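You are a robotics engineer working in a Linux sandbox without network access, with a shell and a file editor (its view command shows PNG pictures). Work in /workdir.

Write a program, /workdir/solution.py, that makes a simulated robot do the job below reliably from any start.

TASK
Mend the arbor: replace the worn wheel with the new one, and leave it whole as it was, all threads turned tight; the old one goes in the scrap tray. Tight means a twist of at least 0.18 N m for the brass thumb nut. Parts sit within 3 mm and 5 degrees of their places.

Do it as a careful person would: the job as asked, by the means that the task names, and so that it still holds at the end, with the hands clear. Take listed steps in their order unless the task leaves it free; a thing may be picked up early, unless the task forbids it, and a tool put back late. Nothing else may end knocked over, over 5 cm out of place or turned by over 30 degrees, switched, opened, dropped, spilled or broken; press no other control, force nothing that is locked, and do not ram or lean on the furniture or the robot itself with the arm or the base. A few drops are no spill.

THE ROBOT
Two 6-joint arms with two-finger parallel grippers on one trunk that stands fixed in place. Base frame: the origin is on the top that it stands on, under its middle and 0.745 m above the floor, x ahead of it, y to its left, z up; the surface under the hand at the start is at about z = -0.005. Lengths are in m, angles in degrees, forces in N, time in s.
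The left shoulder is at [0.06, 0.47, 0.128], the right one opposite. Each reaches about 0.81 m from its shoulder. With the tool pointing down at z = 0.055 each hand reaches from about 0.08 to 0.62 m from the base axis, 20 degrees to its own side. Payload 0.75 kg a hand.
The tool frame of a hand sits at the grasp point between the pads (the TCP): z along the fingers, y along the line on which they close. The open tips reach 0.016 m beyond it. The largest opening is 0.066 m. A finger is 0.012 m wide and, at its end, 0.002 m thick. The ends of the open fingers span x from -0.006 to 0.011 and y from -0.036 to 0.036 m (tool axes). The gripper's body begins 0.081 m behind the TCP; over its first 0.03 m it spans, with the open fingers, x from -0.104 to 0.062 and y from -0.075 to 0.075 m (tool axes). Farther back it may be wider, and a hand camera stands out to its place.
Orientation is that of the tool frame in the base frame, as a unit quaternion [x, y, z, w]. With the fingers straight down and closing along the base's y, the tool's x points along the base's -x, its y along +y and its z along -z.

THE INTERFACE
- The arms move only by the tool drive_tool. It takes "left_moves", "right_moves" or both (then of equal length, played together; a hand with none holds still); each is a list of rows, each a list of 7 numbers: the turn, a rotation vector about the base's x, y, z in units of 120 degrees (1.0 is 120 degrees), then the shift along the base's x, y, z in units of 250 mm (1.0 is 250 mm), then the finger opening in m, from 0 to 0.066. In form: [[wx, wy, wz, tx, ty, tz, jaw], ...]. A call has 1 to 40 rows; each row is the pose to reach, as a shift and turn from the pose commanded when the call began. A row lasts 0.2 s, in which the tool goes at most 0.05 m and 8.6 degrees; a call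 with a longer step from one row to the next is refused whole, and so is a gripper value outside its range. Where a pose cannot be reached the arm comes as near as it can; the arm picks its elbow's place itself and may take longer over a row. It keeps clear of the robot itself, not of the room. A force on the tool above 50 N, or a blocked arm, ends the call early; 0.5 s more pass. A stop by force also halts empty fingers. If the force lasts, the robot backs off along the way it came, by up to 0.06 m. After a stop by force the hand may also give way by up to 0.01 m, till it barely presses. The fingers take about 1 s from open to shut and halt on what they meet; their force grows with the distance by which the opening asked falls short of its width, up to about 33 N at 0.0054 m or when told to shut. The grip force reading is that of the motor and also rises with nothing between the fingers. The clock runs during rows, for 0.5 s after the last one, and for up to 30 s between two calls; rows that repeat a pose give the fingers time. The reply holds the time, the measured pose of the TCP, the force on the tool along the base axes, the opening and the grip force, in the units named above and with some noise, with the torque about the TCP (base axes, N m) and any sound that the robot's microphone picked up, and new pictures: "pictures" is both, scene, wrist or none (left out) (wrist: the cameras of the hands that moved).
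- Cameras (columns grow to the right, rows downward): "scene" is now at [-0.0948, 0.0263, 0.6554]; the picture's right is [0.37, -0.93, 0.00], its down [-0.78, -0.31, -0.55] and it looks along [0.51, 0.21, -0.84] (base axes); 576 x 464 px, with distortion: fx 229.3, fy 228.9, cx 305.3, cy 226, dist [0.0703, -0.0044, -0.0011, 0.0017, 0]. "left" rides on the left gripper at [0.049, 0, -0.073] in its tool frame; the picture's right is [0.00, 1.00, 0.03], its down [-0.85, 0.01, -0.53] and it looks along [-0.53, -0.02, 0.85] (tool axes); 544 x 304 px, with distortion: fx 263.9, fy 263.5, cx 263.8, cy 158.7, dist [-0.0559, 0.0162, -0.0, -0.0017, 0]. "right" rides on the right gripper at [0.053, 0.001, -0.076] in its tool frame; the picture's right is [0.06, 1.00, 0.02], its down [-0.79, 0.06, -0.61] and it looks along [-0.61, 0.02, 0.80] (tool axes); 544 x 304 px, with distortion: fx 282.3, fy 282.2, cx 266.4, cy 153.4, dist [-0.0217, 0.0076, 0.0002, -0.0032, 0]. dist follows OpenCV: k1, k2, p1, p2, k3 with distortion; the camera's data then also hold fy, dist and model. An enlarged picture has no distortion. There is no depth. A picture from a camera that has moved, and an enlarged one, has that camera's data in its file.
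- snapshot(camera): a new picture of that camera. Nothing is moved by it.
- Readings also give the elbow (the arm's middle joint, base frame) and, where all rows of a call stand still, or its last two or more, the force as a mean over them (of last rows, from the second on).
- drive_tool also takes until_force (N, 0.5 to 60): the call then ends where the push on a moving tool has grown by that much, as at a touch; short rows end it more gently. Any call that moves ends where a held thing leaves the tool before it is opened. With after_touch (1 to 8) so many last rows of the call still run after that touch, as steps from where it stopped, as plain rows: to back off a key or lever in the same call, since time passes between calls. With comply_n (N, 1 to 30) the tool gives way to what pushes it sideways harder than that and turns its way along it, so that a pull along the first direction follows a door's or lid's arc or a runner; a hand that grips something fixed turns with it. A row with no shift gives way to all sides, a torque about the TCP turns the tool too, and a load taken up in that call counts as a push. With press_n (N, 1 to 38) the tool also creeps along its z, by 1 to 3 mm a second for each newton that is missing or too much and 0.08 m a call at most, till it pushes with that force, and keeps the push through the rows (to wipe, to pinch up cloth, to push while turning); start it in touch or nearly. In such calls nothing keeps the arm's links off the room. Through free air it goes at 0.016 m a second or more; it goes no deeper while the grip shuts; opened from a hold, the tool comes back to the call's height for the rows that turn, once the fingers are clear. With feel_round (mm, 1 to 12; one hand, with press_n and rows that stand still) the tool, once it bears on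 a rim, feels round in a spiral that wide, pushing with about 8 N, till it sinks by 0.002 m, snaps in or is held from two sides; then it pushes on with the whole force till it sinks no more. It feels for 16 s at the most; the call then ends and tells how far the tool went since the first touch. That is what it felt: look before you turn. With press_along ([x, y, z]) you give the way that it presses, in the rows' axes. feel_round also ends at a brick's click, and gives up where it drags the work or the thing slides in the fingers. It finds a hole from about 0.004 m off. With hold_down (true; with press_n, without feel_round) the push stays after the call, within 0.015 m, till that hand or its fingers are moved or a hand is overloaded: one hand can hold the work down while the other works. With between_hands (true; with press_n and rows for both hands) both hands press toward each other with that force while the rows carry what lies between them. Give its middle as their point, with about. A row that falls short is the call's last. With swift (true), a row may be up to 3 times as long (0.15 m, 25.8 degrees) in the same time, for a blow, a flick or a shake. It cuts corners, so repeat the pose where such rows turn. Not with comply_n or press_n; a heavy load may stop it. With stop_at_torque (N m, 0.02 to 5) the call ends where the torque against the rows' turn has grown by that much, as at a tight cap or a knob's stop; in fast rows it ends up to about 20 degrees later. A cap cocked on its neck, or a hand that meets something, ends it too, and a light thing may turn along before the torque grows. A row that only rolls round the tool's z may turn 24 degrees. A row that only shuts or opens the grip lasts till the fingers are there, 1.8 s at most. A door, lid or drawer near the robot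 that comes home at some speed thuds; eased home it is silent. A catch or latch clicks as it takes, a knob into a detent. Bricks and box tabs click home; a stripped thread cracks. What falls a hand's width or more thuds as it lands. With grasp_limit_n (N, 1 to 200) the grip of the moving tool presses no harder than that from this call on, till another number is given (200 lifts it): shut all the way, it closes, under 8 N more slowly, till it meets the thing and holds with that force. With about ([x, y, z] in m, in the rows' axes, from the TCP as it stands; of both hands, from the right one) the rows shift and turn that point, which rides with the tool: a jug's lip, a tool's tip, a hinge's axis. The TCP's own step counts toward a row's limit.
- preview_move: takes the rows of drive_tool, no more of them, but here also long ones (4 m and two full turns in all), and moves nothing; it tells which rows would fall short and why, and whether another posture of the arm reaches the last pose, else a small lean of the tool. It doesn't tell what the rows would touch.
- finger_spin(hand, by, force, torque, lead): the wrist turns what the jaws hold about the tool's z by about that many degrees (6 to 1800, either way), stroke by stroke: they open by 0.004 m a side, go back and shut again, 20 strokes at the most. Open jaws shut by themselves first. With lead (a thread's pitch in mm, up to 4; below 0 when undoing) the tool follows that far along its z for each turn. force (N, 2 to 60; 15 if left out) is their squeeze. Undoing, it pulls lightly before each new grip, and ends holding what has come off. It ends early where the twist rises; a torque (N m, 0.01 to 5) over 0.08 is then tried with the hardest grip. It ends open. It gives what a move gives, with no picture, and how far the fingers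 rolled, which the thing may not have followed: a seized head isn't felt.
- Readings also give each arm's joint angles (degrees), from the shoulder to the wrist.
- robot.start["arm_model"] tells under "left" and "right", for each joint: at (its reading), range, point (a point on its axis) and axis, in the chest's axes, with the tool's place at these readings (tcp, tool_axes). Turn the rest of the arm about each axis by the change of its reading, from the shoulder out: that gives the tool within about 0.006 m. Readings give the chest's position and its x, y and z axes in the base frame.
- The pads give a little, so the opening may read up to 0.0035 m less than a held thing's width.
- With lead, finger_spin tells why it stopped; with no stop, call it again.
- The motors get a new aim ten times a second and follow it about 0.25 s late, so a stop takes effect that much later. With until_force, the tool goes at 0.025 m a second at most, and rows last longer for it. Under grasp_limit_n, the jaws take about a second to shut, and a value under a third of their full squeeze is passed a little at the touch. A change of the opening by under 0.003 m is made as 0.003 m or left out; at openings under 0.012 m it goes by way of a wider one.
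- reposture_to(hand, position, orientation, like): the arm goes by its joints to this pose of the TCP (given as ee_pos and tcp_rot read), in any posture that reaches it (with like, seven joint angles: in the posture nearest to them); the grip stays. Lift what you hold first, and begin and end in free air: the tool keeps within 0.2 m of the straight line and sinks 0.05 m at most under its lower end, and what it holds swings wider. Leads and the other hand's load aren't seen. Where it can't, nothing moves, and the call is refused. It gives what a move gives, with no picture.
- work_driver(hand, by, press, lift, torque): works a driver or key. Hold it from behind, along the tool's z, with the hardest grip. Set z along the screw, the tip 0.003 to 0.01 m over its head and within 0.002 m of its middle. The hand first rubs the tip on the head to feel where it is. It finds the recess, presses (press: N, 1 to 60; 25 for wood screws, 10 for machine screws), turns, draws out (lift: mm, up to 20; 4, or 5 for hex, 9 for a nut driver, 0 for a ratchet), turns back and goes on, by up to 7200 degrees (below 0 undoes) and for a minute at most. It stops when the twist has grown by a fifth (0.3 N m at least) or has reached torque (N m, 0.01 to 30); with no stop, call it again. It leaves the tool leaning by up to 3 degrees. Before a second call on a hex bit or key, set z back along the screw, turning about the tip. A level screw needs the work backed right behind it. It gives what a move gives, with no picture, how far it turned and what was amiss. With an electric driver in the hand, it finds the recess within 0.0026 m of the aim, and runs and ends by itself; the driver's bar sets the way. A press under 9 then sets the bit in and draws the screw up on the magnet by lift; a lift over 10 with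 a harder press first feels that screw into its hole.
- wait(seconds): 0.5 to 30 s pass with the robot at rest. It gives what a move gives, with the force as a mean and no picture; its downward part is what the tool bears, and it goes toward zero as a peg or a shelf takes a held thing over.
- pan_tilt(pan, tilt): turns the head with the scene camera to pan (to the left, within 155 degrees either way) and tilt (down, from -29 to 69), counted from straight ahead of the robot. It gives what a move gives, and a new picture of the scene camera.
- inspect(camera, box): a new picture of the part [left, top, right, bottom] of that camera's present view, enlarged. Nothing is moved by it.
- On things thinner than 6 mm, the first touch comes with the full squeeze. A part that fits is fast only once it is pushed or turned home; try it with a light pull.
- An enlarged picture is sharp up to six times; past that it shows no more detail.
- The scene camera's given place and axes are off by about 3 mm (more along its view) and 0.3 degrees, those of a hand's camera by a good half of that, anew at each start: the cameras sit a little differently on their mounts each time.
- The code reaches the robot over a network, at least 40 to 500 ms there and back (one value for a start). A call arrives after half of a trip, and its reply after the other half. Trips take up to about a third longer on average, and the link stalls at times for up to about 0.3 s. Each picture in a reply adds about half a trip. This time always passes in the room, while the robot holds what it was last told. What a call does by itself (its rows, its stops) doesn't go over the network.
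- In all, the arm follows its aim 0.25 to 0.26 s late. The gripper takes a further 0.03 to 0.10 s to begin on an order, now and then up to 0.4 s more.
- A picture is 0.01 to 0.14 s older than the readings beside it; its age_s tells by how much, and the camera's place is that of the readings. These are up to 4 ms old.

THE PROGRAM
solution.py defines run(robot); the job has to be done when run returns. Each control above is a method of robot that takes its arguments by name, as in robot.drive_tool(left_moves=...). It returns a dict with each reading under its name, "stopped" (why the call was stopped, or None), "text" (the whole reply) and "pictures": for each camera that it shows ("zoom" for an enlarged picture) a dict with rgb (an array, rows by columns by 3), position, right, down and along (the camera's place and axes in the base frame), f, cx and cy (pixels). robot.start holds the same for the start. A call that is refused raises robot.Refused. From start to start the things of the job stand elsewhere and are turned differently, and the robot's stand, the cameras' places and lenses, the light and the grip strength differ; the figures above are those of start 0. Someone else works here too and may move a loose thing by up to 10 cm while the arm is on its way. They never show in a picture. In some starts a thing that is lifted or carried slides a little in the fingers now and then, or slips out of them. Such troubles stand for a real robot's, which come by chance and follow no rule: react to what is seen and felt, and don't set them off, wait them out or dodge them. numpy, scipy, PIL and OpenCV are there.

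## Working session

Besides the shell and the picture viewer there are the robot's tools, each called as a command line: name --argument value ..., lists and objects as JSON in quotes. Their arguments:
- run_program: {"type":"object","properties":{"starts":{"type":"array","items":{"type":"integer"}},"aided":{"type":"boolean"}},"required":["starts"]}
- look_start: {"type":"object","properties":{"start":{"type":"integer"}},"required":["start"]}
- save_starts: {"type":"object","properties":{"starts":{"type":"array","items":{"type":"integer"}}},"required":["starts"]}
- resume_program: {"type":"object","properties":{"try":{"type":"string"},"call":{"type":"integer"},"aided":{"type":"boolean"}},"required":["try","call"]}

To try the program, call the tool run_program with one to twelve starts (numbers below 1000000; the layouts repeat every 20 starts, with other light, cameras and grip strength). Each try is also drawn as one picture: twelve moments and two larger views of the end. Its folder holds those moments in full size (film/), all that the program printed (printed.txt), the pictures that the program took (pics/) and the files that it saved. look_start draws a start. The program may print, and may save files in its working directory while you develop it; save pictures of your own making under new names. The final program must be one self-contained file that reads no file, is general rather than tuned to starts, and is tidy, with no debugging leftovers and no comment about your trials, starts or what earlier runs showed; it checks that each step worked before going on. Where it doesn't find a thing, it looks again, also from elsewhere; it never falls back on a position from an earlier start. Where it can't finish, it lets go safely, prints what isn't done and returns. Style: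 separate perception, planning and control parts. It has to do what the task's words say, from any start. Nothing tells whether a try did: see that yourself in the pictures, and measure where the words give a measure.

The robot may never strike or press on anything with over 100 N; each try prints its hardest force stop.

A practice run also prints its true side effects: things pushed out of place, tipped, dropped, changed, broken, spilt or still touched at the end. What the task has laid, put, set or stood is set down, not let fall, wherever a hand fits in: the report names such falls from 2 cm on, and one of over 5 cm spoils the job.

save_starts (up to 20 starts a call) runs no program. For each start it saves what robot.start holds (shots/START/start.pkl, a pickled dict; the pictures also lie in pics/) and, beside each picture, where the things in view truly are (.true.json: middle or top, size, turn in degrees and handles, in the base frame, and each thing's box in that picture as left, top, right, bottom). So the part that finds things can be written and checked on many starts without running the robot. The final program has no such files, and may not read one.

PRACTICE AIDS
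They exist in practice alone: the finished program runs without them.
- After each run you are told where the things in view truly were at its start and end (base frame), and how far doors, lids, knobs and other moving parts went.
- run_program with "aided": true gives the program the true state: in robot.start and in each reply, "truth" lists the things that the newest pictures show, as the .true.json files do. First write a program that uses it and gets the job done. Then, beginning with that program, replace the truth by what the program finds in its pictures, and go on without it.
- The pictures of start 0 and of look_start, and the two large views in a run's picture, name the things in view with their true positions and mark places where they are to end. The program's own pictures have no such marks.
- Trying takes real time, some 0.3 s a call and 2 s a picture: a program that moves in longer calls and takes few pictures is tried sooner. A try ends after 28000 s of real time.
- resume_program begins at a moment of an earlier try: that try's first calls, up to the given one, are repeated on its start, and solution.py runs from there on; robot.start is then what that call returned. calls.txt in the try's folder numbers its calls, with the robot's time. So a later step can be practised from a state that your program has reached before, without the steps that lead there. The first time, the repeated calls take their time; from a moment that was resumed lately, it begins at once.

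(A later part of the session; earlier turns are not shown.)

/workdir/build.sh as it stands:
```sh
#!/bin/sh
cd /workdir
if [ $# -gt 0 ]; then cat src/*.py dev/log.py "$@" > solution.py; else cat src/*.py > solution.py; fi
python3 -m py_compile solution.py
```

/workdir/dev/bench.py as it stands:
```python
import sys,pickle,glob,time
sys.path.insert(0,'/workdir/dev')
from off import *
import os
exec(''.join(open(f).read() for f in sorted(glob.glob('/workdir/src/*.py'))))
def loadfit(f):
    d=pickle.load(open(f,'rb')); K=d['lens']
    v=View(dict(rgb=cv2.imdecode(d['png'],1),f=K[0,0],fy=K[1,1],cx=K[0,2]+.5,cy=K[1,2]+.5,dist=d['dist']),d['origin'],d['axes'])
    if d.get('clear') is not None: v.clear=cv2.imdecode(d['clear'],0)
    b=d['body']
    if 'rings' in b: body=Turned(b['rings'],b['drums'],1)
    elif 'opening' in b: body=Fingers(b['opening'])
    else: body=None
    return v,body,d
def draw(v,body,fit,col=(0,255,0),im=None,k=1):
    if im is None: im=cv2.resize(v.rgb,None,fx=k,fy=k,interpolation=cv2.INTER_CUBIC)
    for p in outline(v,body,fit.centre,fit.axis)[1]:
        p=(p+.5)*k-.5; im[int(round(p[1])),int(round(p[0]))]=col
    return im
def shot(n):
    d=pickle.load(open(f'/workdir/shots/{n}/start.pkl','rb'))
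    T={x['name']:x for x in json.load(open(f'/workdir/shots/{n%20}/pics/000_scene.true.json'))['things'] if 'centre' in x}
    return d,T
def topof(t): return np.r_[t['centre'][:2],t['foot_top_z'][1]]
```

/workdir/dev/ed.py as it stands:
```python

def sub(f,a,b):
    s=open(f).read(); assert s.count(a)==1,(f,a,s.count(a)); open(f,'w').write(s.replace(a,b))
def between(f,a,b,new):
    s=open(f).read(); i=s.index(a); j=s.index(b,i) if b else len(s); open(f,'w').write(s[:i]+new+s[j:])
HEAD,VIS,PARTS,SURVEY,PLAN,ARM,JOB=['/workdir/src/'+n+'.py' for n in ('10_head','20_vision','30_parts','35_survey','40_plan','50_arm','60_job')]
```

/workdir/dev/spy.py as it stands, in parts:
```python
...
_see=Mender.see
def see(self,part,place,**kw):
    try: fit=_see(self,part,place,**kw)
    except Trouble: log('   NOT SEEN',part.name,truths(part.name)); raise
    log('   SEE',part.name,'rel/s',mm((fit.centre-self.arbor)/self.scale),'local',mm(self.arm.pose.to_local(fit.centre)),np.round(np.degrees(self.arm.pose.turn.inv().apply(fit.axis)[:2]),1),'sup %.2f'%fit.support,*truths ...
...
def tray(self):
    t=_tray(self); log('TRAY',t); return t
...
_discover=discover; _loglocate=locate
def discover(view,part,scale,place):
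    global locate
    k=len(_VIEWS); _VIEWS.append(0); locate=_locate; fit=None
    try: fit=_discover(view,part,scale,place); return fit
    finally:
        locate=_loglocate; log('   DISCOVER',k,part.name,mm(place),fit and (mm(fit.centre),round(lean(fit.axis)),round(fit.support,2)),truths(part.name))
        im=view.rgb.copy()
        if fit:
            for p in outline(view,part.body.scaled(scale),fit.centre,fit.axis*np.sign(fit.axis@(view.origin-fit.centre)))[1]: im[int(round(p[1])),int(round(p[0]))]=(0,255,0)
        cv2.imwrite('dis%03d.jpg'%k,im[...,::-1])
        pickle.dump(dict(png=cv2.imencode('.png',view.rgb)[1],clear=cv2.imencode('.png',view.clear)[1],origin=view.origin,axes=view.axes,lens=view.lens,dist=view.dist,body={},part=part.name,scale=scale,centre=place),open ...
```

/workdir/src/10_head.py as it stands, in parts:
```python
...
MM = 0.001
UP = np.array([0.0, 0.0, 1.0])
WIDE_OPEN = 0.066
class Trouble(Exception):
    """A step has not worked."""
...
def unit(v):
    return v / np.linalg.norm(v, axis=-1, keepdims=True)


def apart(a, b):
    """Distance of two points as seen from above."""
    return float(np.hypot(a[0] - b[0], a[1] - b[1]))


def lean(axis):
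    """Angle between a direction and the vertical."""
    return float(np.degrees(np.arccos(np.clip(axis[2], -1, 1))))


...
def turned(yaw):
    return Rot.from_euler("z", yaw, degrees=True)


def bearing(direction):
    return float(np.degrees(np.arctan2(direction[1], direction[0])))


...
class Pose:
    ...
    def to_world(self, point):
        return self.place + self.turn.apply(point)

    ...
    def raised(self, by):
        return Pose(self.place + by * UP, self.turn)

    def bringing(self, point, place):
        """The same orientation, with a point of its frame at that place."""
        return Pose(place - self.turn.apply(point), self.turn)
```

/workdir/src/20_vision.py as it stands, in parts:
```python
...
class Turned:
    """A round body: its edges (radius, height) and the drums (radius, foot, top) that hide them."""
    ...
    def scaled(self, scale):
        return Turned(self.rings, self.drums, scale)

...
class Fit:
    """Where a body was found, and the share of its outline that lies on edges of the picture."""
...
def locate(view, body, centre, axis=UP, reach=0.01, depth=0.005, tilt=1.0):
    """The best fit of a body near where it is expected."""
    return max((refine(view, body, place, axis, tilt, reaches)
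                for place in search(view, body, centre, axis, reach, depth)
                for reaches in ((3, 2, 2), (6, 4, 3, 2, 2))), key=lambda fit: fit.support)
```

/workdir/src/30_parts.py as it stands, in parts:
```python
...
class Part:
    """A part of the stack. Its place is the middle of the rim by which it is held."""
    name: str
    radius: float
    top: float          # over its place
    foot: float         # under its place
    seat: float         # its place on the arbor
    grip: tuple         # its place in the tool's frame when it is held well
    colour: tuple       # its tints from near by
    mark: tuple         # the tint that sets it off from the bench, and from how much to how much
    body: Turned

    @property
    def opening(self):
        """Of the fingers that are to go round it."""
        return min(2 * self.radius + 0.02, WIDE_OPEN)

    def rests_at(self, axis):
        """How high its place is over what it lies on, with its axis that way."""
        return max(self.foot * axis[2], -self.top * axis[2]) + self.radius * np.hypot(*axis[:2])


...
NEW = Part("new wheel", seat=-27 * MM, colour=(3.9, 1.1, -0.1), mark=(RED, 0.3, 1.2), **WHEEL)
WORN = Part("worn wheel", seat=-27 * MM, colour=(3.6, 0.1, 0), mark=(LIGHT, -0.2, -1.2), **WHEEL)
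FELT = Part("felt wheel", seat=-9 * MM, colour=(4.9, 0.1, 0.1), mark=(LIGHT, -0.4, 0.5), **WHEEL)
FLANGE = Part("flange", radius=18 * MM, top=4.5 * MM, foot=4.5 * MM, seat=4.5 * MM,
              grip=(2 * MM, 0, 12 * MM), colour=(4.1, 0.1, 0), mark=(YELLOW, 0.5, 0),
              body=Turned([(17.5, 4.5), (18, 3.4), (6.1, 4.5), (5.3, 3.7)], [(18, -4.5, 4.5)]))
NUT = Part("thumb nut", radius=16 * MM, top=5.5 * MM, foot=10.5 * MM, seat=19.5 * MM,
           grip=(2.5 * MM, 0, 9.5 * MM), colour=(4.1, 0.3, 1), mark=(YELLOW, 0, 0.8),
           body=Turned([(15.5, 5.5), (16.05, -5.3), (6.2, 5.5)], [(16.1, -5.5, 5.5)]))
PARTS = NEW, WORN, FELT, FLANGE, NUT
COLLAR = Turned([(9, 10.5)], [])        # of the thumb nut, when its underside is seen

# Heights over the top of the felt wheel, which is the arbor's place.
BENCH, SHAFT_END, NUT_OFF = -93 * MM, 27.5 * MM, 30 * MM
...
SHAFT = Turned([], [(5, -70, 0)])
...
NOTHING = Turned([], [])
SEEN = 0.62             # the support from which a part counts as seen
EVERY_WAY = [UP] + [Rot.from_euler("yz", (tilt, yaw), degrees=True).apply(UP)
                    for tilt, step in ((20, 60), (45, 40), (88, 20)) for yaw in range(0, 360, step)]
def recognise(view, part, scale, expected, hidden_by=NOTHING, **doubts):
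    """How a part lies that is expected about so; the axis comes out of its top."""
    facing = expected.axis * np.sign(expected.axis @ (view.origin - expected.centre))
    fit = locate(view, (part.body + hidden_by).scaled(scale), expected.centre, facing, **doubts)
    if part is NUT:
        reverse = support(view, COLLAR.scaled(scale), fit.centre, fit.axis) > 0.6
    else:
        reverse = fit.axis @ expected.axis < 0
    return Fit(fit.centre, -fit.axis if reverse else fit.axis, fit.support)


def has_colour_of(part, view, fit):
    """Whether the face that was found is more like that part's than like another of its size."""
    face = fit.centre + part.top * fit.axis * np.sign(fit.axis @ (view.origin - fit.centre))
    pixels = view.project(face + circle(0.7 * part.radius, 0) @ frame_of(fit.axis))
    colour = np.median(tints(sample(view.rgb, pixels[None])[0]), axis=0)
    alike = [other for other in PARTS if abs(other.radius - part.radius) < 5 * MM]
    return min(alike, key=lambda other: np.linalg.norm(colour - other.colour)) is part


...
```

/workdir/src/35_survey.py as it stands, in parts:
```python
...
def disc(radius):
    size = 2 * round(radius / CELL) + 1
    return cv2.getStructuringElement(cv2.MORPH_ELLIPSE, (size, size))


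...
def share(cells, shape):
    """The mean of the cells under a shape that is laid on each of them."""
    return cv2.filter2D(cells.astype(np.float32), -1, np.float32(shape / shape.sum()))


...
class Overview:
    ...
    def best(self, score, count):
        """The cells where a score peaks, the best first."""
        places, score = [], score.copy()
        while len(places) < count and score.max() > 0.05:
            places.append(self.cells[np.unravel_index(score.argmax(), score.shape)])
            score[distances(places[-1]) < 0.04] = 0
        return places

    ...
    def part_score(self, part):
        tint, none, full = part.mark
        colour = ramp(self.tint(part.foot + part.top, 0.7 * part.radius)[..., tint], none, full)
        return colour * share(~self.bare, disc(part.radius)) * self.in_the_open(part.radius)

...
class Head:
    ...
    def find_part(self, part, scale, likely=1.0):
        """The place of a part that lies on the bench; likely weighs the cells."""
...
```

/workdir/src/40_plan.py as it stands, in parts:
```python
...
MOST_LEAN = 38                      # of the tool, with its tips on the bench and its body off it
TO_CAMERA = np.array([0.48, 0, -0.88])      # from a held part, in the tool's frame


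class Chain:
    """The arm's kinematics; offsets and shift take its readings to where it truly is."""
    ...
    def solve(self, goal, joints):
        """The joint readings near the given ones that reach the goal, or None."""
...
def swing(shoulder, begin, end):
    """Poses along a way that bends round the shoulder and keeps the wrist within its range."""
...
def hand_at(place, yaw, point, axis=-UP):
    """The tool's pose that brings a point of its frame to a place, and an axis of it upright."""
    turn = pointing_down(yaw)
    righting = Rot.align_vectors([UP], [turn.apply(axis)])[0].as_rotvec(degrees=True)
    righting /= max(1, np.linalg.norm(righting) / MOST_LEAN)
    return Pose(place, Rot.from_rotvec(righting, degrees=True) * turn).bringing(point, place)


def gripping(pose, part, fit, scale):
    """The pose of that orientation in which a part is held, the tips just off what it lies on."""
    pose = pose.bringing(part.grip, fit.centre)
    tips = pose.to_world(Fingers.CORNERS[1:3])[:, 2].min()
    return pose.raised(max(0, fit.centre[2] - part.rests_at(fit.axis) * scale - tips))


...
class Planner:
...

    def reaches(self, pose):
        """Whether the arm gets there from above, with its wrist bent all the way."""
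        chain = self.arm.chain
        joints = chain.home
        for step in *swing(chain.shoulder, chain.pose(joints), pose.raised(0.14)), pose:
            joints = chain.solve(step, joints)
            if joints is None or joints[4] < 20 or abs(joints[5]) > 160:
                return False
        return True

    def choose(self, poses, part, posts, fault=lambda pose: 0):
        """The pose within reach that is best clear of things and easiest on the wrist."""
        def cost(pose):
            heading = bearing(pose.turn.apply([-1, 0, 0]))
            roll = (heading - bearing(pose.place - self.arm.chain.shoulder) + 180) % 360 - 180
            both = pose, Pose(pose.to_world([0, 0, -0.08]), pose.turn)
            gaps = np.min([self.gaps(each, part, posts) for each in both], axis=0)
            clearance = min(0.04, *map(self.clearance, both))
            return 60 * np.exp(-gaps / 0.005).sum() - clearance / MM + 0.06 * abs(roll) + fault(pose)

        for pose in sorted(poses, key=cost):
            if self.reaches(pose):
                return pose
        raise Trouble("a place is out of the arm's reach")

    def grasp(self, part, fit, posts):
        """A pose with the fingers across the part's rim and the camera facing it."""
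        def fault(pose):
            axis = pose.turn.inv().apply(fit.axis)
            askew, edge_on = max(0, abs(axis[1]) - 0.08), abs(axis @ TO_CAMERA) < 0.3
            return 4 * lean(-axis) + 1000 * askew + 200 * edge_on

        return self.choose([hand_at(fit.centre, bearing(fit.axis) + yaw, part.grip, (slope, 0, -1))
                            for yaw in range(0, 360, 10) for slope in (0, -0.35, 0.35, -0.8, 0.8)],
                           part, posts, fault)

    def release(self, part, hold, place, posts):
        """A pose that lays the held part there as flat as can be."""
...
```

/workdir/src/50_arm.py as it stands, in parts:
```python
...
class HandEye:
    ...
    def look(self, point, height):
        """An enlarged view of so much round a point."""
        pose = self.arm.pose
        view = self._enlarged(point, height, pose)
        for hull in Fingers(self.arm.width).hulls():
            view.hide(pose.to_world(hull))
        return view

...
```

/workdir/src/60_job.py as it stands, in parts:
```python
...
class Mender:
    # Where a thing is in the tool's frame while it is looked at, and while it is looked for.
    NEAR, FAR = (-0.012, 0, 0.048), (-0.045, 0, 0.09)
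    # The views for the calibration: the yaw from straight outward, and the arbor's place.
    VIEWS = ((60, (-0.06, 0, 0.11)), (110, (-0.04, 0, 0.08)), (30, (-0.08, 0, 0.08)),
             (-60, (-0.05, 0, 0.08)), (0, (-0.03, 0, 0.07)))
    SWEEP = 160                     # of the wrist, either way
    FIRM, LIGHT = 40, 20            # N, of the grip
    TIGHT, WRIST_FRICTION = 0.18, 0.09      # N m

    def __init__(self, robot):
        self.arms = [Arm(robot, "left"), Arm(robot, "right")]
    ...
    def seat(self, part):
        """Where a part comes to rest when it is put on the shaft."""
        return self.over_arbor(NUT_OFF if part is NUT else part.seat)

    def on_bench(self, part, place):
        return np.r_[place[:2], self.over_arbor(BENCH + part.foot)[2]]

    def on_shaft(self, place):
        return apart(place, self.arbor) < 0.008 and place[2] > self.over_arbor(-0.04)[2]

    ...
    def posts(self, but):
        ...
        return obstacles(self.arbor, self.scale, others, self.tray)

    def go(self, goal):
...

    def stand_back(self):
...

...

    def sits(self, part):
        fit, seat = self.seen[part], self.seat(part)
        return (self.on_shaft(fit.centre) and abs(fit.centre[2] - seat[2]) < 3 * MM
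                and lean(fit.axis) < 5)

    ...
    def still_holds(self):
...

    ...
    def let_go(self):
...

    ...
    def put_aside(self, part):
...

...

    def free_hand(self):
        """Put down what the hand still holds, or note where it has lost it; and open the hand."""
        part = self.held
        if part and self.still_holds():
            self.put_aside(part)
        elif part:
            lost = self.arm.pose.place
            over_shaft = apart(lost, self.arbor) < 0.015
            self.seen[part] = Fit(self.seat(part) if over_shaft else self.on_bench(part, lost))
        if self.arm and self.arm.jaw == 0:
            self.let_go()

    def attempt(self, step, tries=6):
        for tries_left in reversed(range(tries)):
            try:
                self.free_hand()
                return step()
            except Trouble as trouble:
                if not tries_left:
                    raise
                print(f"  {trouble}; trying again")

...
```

```bash
cd /workdir && cat > /tmp/e.py <<'E'
exec(open('/workdir/dev/ed.py').read())
sub(PARTS,"""    body: Turned

    @property""","""    body: Turned
    underside: Turned = None        # its body when it is upside down, if that differs

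    @property""")
sub(PARTS,"""[(16.1, -5.5, 5.5)]))
PARTS = NEW, WORN, FELT, FLANGE, NUT
COLLAR = Turned([(9, 10.5)], [])        # of the thumb nut, when its underside is seen
""","""[(16.1, -5.5, 5.5)]),
           underside=Turned([(15.5, 5.5), (16.05, -5.3), (9.1, 5.6), (8.7, 10.5), (6, 10.5)],
                            [(16.1, -5.5, 5.5), (9, 5.5, 10.5)]))
PARTS = NEW, WORN, FELT, FLANGE, NUT
""")
between(PARTS,"    fit = locate(view, (part.body","def has_colour_of",'''    fit = locate(view, (part.body + hidden_by).scaled(scale), expected.centre, facing, **doubts)
    if not part.underside:
        return Fit(fit.centre, fit.axis * np.sign(fit.axis @ expected.axis), fit.support)
    reverse = locate(view, part.underside.scaled(scale), expected.centre, facing, **doubts)
    reverse.axis = -reverse.axis
    return reverse if reverse.support > fit.support else fit


''')
between(PARTS,"def discover",None,'''def discover(view, part, scale, place, reach):
    """A part within reach of a place, however it may lie."""
    fits = [recognise(view, part, scale, Fit(place, axis), reach=reach, depth=0.02, tilt=15)
            for axis in EVERY_WAY if axis @ unit(view.origin - place) > 0.15]
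    fits = [fit for fit in fits if fit.support > SEEN and abs(fit.centre[2] - place[2]) < 0.025
            and has_colour_of(part, view, fit)]
    if not fits:
        raise Trouble(f"the {part.name} is not there")
    return max(fits, key=lambda fit: fit.support + 0.04 * (abs(fit.axis[2]) > 0.997))
''')
between(PLAN,"    def reaches(","    def grasp(",'''    def reaches(self, pose):
        """Whether the arm gets there from above, with its elbow and wrist bent all the way."""
        chain, above = self.arm.chain, pose.raised(max(0, self.arbor[2] + 0.08 - pose.place[2]))
        joints = chain.home
        for step in *swing(chain.shoulder, chain.pose(joints), above), pose:
            joints = chain.solve(step, joints)
            if joints is None or min(joints[[2, 4]]) < 22 or abs(joints[5]) > 160:
                return False
        return True

    def choose(self, poses, part, posts, fault=lambda pose: 0):
        """The pose that is best clear of things and easiest on the wrist, and so is its approach."""
        options = []
        for pose in poses:
            heading = bearing(pose.turn.apply([-1, 0, 0]))
            roll = (heading - bearing(pose.place - self.arm.chain.shoulder) + 180) % 360 - 180
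            both = pose, pose.bringing(NEAR, pose.to_world(part.grip))
            gaps = np.min([self.gaps(each, part, posts) for each in both], axis=0)
            clearance = min(0.04, *map(self.clearance, both))
            if gaps.min() > 2 * MM:
                cost = 60 * np.exp(-gaps / 0.005).sum() - clearance / MM + 0.08 * abs(roll)
                options.append((cost + fault(pose), both))
        for _, both in sorted(options, key=lambda option: option[0]):
            if all(map(self.reaches, both)):
                return both[0]
        raise Trouble(f"the hand cannot get at a place for the {part.name}")

    def lookout(self, part, place, posts):
        """A pose high over a place, from which the arbor does not hide it."""
        def fault(pose):
            passing = place + pose.turn.apply(0.08 * TO_CAMERA)
            return max(0, 0.07 - apart(passing, self.arbor)) / MM

        return self.choose([hand_at(place, yaw, FAR) for yaw in range(0, 360, 20)],
                           part, posts, fault)

''')
sub(PLAN,"""from a held part, in the tool's frame
""","""from a held part, in the tool's frame
# Where a thing is in the tool's frame while it is looked at, and while it is looked for.
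NEAR, FAR = (-0.012, 0, 0.048), (-0.05, 0, 0.15)
""")
between(JOB,"    # Where a thing is in the tool's frame","    # The views for the cal","")
between(JOB,"    def see(","    def sits(",'''    def look_at(self, part, place, reach):
        return self.eye.look(place, 2.4 * part.radius + 2 * reach + 0.012)

    def see(self, part, expected, reach=0.008, tilt=1.0):
        """Note how the hand camera shows a part that is expected about so."""
        place, hidden_by = expected.centre, NOTHING
        if self.on_shaft(place) and part is not NUT:
            hidden_by = SHAFT.raised(SHAFT_END - (place[2] - self.arbor[2]) / self.scale)
        fit = recognise(self.look_at(part, place, reach), part, self.scale, expected, hidden_by,
                        reach=reach, depth=0.01, tilt=tilt)
        if fit.support < SEEN or abs(fit.centre[2] - place[2]) > 0.013:
            raise Trouble(f"the {part.name} is not where it should be")
        self.seen[part] = fit
        return fit

    def visit(self, part, expected):
        """See a part from near by, with the hand open; returns the pose in which to grip it."""
        self.arm.jaw = part.opening
        for _ in range(3):
            if self.on_shaft(expected.centre) and lean(expected.axis) < 8:
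                pose, doubts = hand_at(expected.centre, self.outward, part.grip), {}
            else:
                pose = self.planner.grasp(part, expected, self.posts(but=part))
                doubts = dict(reach=0.02, tilt=5)
            self.go(pose.bringing(NEAR, expected.centre))
            fit = self.see(part, expected, **doubts)
            if apart(fit.centre, expected.centre) < 6 * MM and fit.axis @ expected.axis > 0.99:
                return gripping(pose, part, fit, self.scale)
            expected = fit
        raise Trouble(f"the {part.name} does not lie still")

    def hiding_places(self, part):
        """Where a part that has been moved or has fallen may be, the likelier places first."""
        self.stand_back()
        overview = self.head.overview()
        likely = 0.3 + share(self.first_look.bare, disc(part.radius))
        spots = [*overview.best(overview.part_score(part) * likely, 3), self.tray.place,
                 *(fit.centre for fit in self.seen.values() if not self.on_shaft(fit.centre)),
                 *(self.arbor + turned(yaw).apply([0.055, 0, 0]) for yaw in range(0, 360, 60))]
        places = sorted([self.seat(part), *(self.on_bench(part, spot) for spot in spots)],
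                        key=partial(apart, self.seen[part].centre))
        with suppress(Trouble):
            places.insert(0, self.head.find_part(part, self.scale, likely))
        return [place + 0.008 * UP for place in places]

    def search(self, part):
        """Look for a part from high up, first widely and then closely."""
        for place in self.hiding_places(part):
            with suppress(Trouble):
                self.arm.jaw = WIDE_OPEN
                self.go(self.planner.lookout(part, place, self.posts(but=part)))
                for reach in 0.04, 0.008:
                    fit = discover(self.look_at(part, place, reach), part, self.scale, place, reach)
                    place = fit.centre
                return self.visit(part, fit)
        raise Trouble(f"the {part.name} is not to be found")

    def find(self, part):
        """Go to a part, wherever it is; returns the pose in which to grip it."""
        with suppress(Trouble):
            return self.visit(part, self.seen[part])
        return self.search(part)

''')
between(JOB,"    def free_hand(","    def attempt(",'''    def free_hand(self):
        """Put down what the hand still holds, or look for what it has lost; and open the hand."""
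        part = self.held
        if part and self.still_holds():
            self.put_aside(part)
        elif self.arm and self.arm.jaw == 0:
            self.let_go()
            if part:
                self.seen[part] = Fit(self.on_bench(part, self.arm.pose.place))
                self.search(part)

''')
sub('/workdir/dev/spy.py',"def discover(view,part,scale,place):","def discover(view,part,scale,place,reach):")
sub('/workdir/dev/spy.py',"_discover(view,part,scale,place)","_discover(view,part,scale,place,reach)")
sub('/workdir/dev/spy.py',"scale=scale,centre=place)","scale=scale,centre=place,reach=reach)")
E
python3 /tmp/e.py && ./build.sh dev/spy.py dev/drop.py && cat /tmp/t.py && time python3 /tmp/t.py | tail -70
```

```text
exec(open('/workdir/dev/bench.py').read())
np.set_printoptions(precision=0,suppress=True,linewidth=220)
class R: pass
for n in range(60):
    d,T=shot(n); r=R(); r.start=d; arm=Arm(r,'left')
    arbor=topof(T['felt wheel']); new=np.array(T['new wheel']['centre']); level=T['new wheel']['foot_top_z'][0]
    ov=Overview(View(d['pictures']['scene']),level); tray=ov.tray(); s=(level-arbor[2])/BENCH
    P=Planner(arm,ov,arbor,((new,NEW.radius),(tray.place,0.08)))
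    seen={p:Fit(arbor+p.seat*s*UP) for p in (NUT,FLANGE,FELT,WORN)}; seen[NEW]=Fit(new)
    out=[]; t0=time.time()
    def show(p,part,posts): out.append('%4.0f/%3.0f/%2.0f'%((bearing(p.turn.apply([-1,0,0]))-bearing(p.place-arm.chain.shoulder)+180)%360-180,np.degrees(np.arcsin(-p.turn.apply([1,0,0])[2])),1000*P.gaps(p,part,posts).min()))
    for part in NUT,FLANGE,FELT,WORN:
        seen.pop(part); posts=obstacles(arbor,s,seen,tray)
        spot=P.parking(part.radius,ov,[f.centre for f in seen.values()]) if part is not WORN else tray.place
        show(P.release(part,Fit(np.array(part.grip),-UP),spot+part.foot*UP,posts),part,posts); seen[part]=Fit(spot+part.foot*UP)
    for part in NEW,FELT,FLANGE,NUT:
        f=seen.pop(part); posts=obstacles(arbor,s,seen,tray); show(P.grasp(part,f,posts),part,posts); seen[part]=Fit(arbor+part.seat*s*UP)
    print(n,*out,'%.0f'%(1000*apart(new,arbor)),'%.1f'%(time.time()-t0))
0  -66/ -0/18  -12/ -0/37  -11/ -0/43   -6/ -0/10    7/ -0/37  -11/ -0/43  -12/ -0/37  -66/ -0/18 230 0.4
1    3/ -0/24   28/ -0/19    2/ -0/41   -9/ -0/18   24/ -0/31    2/ -0/41   28/ -0/19    3/ -0/24 182 0.3
2  -45/ -0/28   41/ -0/19  -15/ -0/30  -52/ -0/16   -0/ -0/63  -15/ -0/30   41/ -0/19  -45/ -0/28 239 0.3
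3   22/ -0/20   -2/ -0/20    0/ -0/31  -37/ -0/16  -16/ -0/23    0/ -0/31   -2/ -0/20   22/ -0/20 90 0.3
4  -49/ -0/27  -56/ -0/15    6/ -0/41   -4/ -0/18  -72/ -0/27    6/ -0/41  -56/ -0/15  -49/ -0/27 104 0.4
5   24/ -0/16  -18/ -0/27   -2/ -0/34  -41/ -0/14  125/ -0/48   -2/ -0/53  -18/ -0/27   24/ -0/16 168 0.3
6  -61/ -0/28   37/ -0/17   24/ -0/23  -23/ -0/16   23/ -0/10   24/ -0/23   37/ -0/17  -61/ -0/28 81 0.3
7   -9/ -0/26   12/ -0/18   -1/ -0/26  -29/ -0/14   23/ -0/21   -1/ -0/53   12/ -0/18   -9/ -0/26 120 0.3
8   -4/ -0/15    2/ -0/16  -53/ -0/17   23/ -0/13  -39/ -0/45  -53/ -0/17    2/ -0/16   -4/ -0/15 223 0.4
9  -98/ -0/14   20/ -0/15  -32/ -0/17   -5/ -0/16    5/ -0/38  -32/ -0/17   20/ -0/15  -98/ -0/14 173 0.4
10   35/ -0/16    4/ -0/18   29/ -0/29  -81/ -0/16   22/ -0/44   29/ -0/29    4/ -0/18   35/ -0/16 169 0.3
11   -9/ -0/21  -43/ -0/23    2/ -0/37  -47/ -0/16   -5/ -0/27    2/ -0/37  -43/ -0/23   -9/ -0/21 104 0.3
12   19/ -0/20    3/ -0/20    2/ -0/33  -48/ -0/13   24/ -0/59    2/ -0/33    3/ -0/20   19/ -0/20 174 0.3
13  -59/ -0/28   28/ -0/24   48/ -0/48   -1/ -0/18    1/ -0/34   48/ -0/51   28/ -0/24  -59/ -0/28 136 0.3
14  -45/ -0/26   28/ -0/20  -13/ -0/56  -41/ -0/16  -23/ -0/39  -13/ -0/56   28/ -0/20  -45/ -0/26 185 0.4
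15  -20/ -0/30    4/ -0/18    4/ -0/36  -15/ -0/14    3/ -0/36    4/ -0/36    4/ -0/18  -20/ -0/30 125 0.3
16  -10/ -0/22   35/ -0/24   17/ -0/24  -10/ -0/18   28/ -0/18   17/ -0/24   35/ -0/24  -10/ -0/22 95 0.3
17  -35/ -0/28   19/ -0/31   18/ -0/28    6/ -0/14    1/ -0/29   18/ -0/79   19/ -0/34  -35/ -0/28 119 0.3
18  -54/ -0/16  -16/ -0/28   43/ -0/43   26/ -0/16   -3/ -0/46   43/ -0/45  -16/ -0/28  -54/ -0/16 141 0.3
19   20/ -0/17  -30/ -0/21   23/ -0/35  -80/ -0/13  -14/ -0/24   23/ -0/35  -30/ -0/21   20/ -0/17 98 0.3
20  -66/ -0/18  -11/ -0/35  -10/ -0/39    2/ -0/13    7/ -0/38  -10/ -0/39  -11/ -0/35  -66/ -0/18 230 0.4
21    3/ -0/24   28/ -0/19    2/ -0/41   -8/ -0/18   24/ -0/31    2/ -0/41   28/ -0/19    3/ -0/24 182 0.4
22  -45/ -0/28   41/ -0/19  -15/ -0/30  -52/ -0/16   -0/ -0/63  -15/ -0/30   41/ -0/19  -45/ -0/28 239 0.3
23   22/ -0/20   -2/ -0/20    0/ -0/31  -37/ -0/16  -16/ -0/23    0/ -0/31   -2/ -0/20   22/ -0/20 90 0.3
24   20/ -0/18   33/ -0/21  -15/ -0/50   -6/ -0/16  -23/ -0/28  -15/ -0/84   33/ -0/21   20/ -0/18 104 0.4
25   23/ -0/16  -17/ -0/25   -2/ -0/34  -41/ -0/14  -44/ -0/42   -2/ -0/53  -17/ -0/25   23/ -0/16 168 0.4
26  -51/ -0/23   27/ -0/14   24/ -0/23  -23/ -0/16   23/ -0/10   24/ -0/23   27/ -0/14  -51/ -0/23 81 0.4
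27   -9/ -0/26   12/ -0/18   -1/ -0/26  -30/ -0/14   23/ -0/24   -1/ -0/53   12/ -0/18   -9/ -0/26 120 0.3
28    2/ -0/16   20/ -0/23  -50/ -0/60   25/ -0/13   30/ -0/38  -50/ -0/60   20/ -0/23    2/ -0/16 223 0.4
29   -2/ -0/20  -98/ -0/13   -1/ -0/46   -5/ -0/16   15/ -0/38   -1/ -0/54  -98/ -0/13   -2/ -0/20 173 0.4
30   18/ -0/16   16/ -0/22   30/ -0/29  -69/ -0/13   32/ -0/36   30/ -0/29   16/ -0/22   18/ -0/16 169 0.3
31   -9/ -0/21  -53/ -0/30    2/ -0/41  -48/ -0/16   -5/ -0/27    2/ -0/41  -53/ -0/30   -9/ -0/21 104 0.3
32   19/ -0/20    3/ -0/16    2/ -0/33  -46/ -0/13   34/ -0/66    2/ -0/33    3/ -0/16   19/ -0/20 174 0.4
33  -29/ -0/16   15/ -0/21   36/ -0/35   17/ -0/11    1/ -0/43  -34/ -0/55   15/ -0/21  -29/ -0/16 136 0.4
34   35/ -0/23  -72/ -0/26  -12/ -0/56   48/ -0/16  -23/ -0/39  -12/ -0/56  -72/ -0/26   35/ -0/23 185 0.4
35  -20/ -0/30  -12/ -0/23   15/ -0/24   -5/ -0/18    3/ -0/36   15/ -0/24  -12/ -0/23  -20/ -0/30 125 0.4
36  -10/ -0/22   35/ -0/24   26/ -0/24  -10/ -0/18   28/ -0/18   26/ -0/24   35/ -0/24  -10/ -0/22 95 0.4
37  -35/ -0/28   20/ -0/31  -71/ -0/59    7/ -0/14    1/ -0/35  -71/ -0/82   20/ -0/33  -35/ -0/28 119 0.4
38  -43/ -0/26  -16/ -0/29   35/ -0/38   26/ -0/16   -3/ -0/46   35/ -0/38  -16/ -0/29  -43/ -0/26 141 0.4
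39   20/ -0/17  -20/ -0/25  -10/ -0/26  -79/ -0/13  -14/ -0/24  -10/ -0/26  -20/ -0/25   20/ -0/17 98 0.4
40   12/ -0/16  -23/ -0/44  -11/ -0/39    3/ -0/13    7/ -0/36  -11/ -0/39  -23/ -0/44   12/ -0/16 230 0.4
41    3/ -0/24   28/ -0/19   12/ -0/43   -8/ -0/18   24/ -0/31   12/ -0/45   28/ -0/19    3/ -0/24 182 0.4
42  -35/ -0/24   41/ -0/19   -5/ -0/34  -42/ -0/13   -0/ -0/63   -5/ -0/34   41/ -0/19  -35/ -0/24 239 0.4
43   22/ -0/20   -2/ -0/20    0/ -0/31  -38/ -0/16  -16/ -0/23    0/ -0/31   -2/ -0/20   22/ -0/20 90 0.4
44  -57/ -0/15    8/ -0/18   -6/ -0/46   -7/ -0/16  -22/ -0/28   -6/ -0/87    8/ -0/18  -57/ -0/15 104 0.4
45   24/ -0/16   -8/ -0/20   -2/ -0/34  -51/ -0/11  -44/ -0/42   -2/ -0/53   -8/ -0/20   24/ -0/16 168 0.4
46  -51/ -0/23   27/ -0/14   20/ -0/23  -23/ -0/16   23/ -0/10   20/ -0/23   27/ -0/14  -51/ -0/23 81 0.4
47   -9/ -0/26   12/ -0/18   -1/ -0/29  -30/ -0/14   33/ -0/24   -1/ -0/56   12/ -0/18   -9/ -0/26 120 0.4
48   -4/ -0/15    2/ -0/16  -40/ -0/55   24/ -0/13  -29/ -0/40  -40/ -0/55    2/ -0/16   -4/ -0/15 223 0.4
49   -2/ -0/20 -108/ -0/14   -4/ -0/41   -6/ -0/16   15/ -0/26   -4/ -0/55 -108/ -0/14   -2/ -0/20 173 0.4
50   28/ -0/16    4/ -0/18   32/ -0/29  -80/ -0/16   32/ -0/32   32/ -0/29    4/ -0/18   28/ -0/16 169 0.4
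51   -9/ -0/21  -53/ -0/30    2/ -0/37  -49/ -0/16   -5/ -0/27    2/ -0/37  -53/ -0/30   -9/ -0/21 104 0.4
52   19/ -0/20    3/ -0/20    0/ -0/31  -47/ -0/13   24/ -0/59    0/ -0/31    3/ -0/20   19/ -0/20 174 0.4
53  -53/ -0/17   29/ -0/27  -42/ -0/36   19/ -0/11    1/ -0/36  -42/ -0/74   29/ -0/27  -53/ -0/17 136 0.4
54   35/ -0/23   18/ -0/16  -13/ -0/54  -42/ -0/16  -33/ -0/34  -13/ -0/54   18/ -0/16   35/ -0/23 185 0.4
55  -20/ -0/30  -46/ -0/31    4/ -0/34  -13/ -0/14    3/ -0/36    4/ -0/34  -46/ -0/31  -20/ -0/30 125 0.4
56  -10/ -0/22   35/ -0/24   18/ -0/24   -9/ -0/18   29/ -0/18   18/ -0/24   35/ -0/24  -10/ -0/22 95 0.4
57  -15/ -0/21    0/ -0/22   29/ -0/37    8/ -0/14    1/ -0/36   29/ -0/84    0/ -0/22  -15/ -0/21 119 0.4
58  -43/ -0/26  -15/ -0/24  -25/ -0/38   26/ -0/16   -3/ -0/46  -25/ -0/38  -15/ -0/24  -43/ -0/26 141 0.4
59   20/ -0/17  -30/ -0/21   13/ -0/34  -90/ -0/16  -14/ -0/24   13/ -0/34  -30/ -0/21   20/ -0/17 98 0.4
real	0m34.174s
user	0m34.198s
sys	0m0.214s
```

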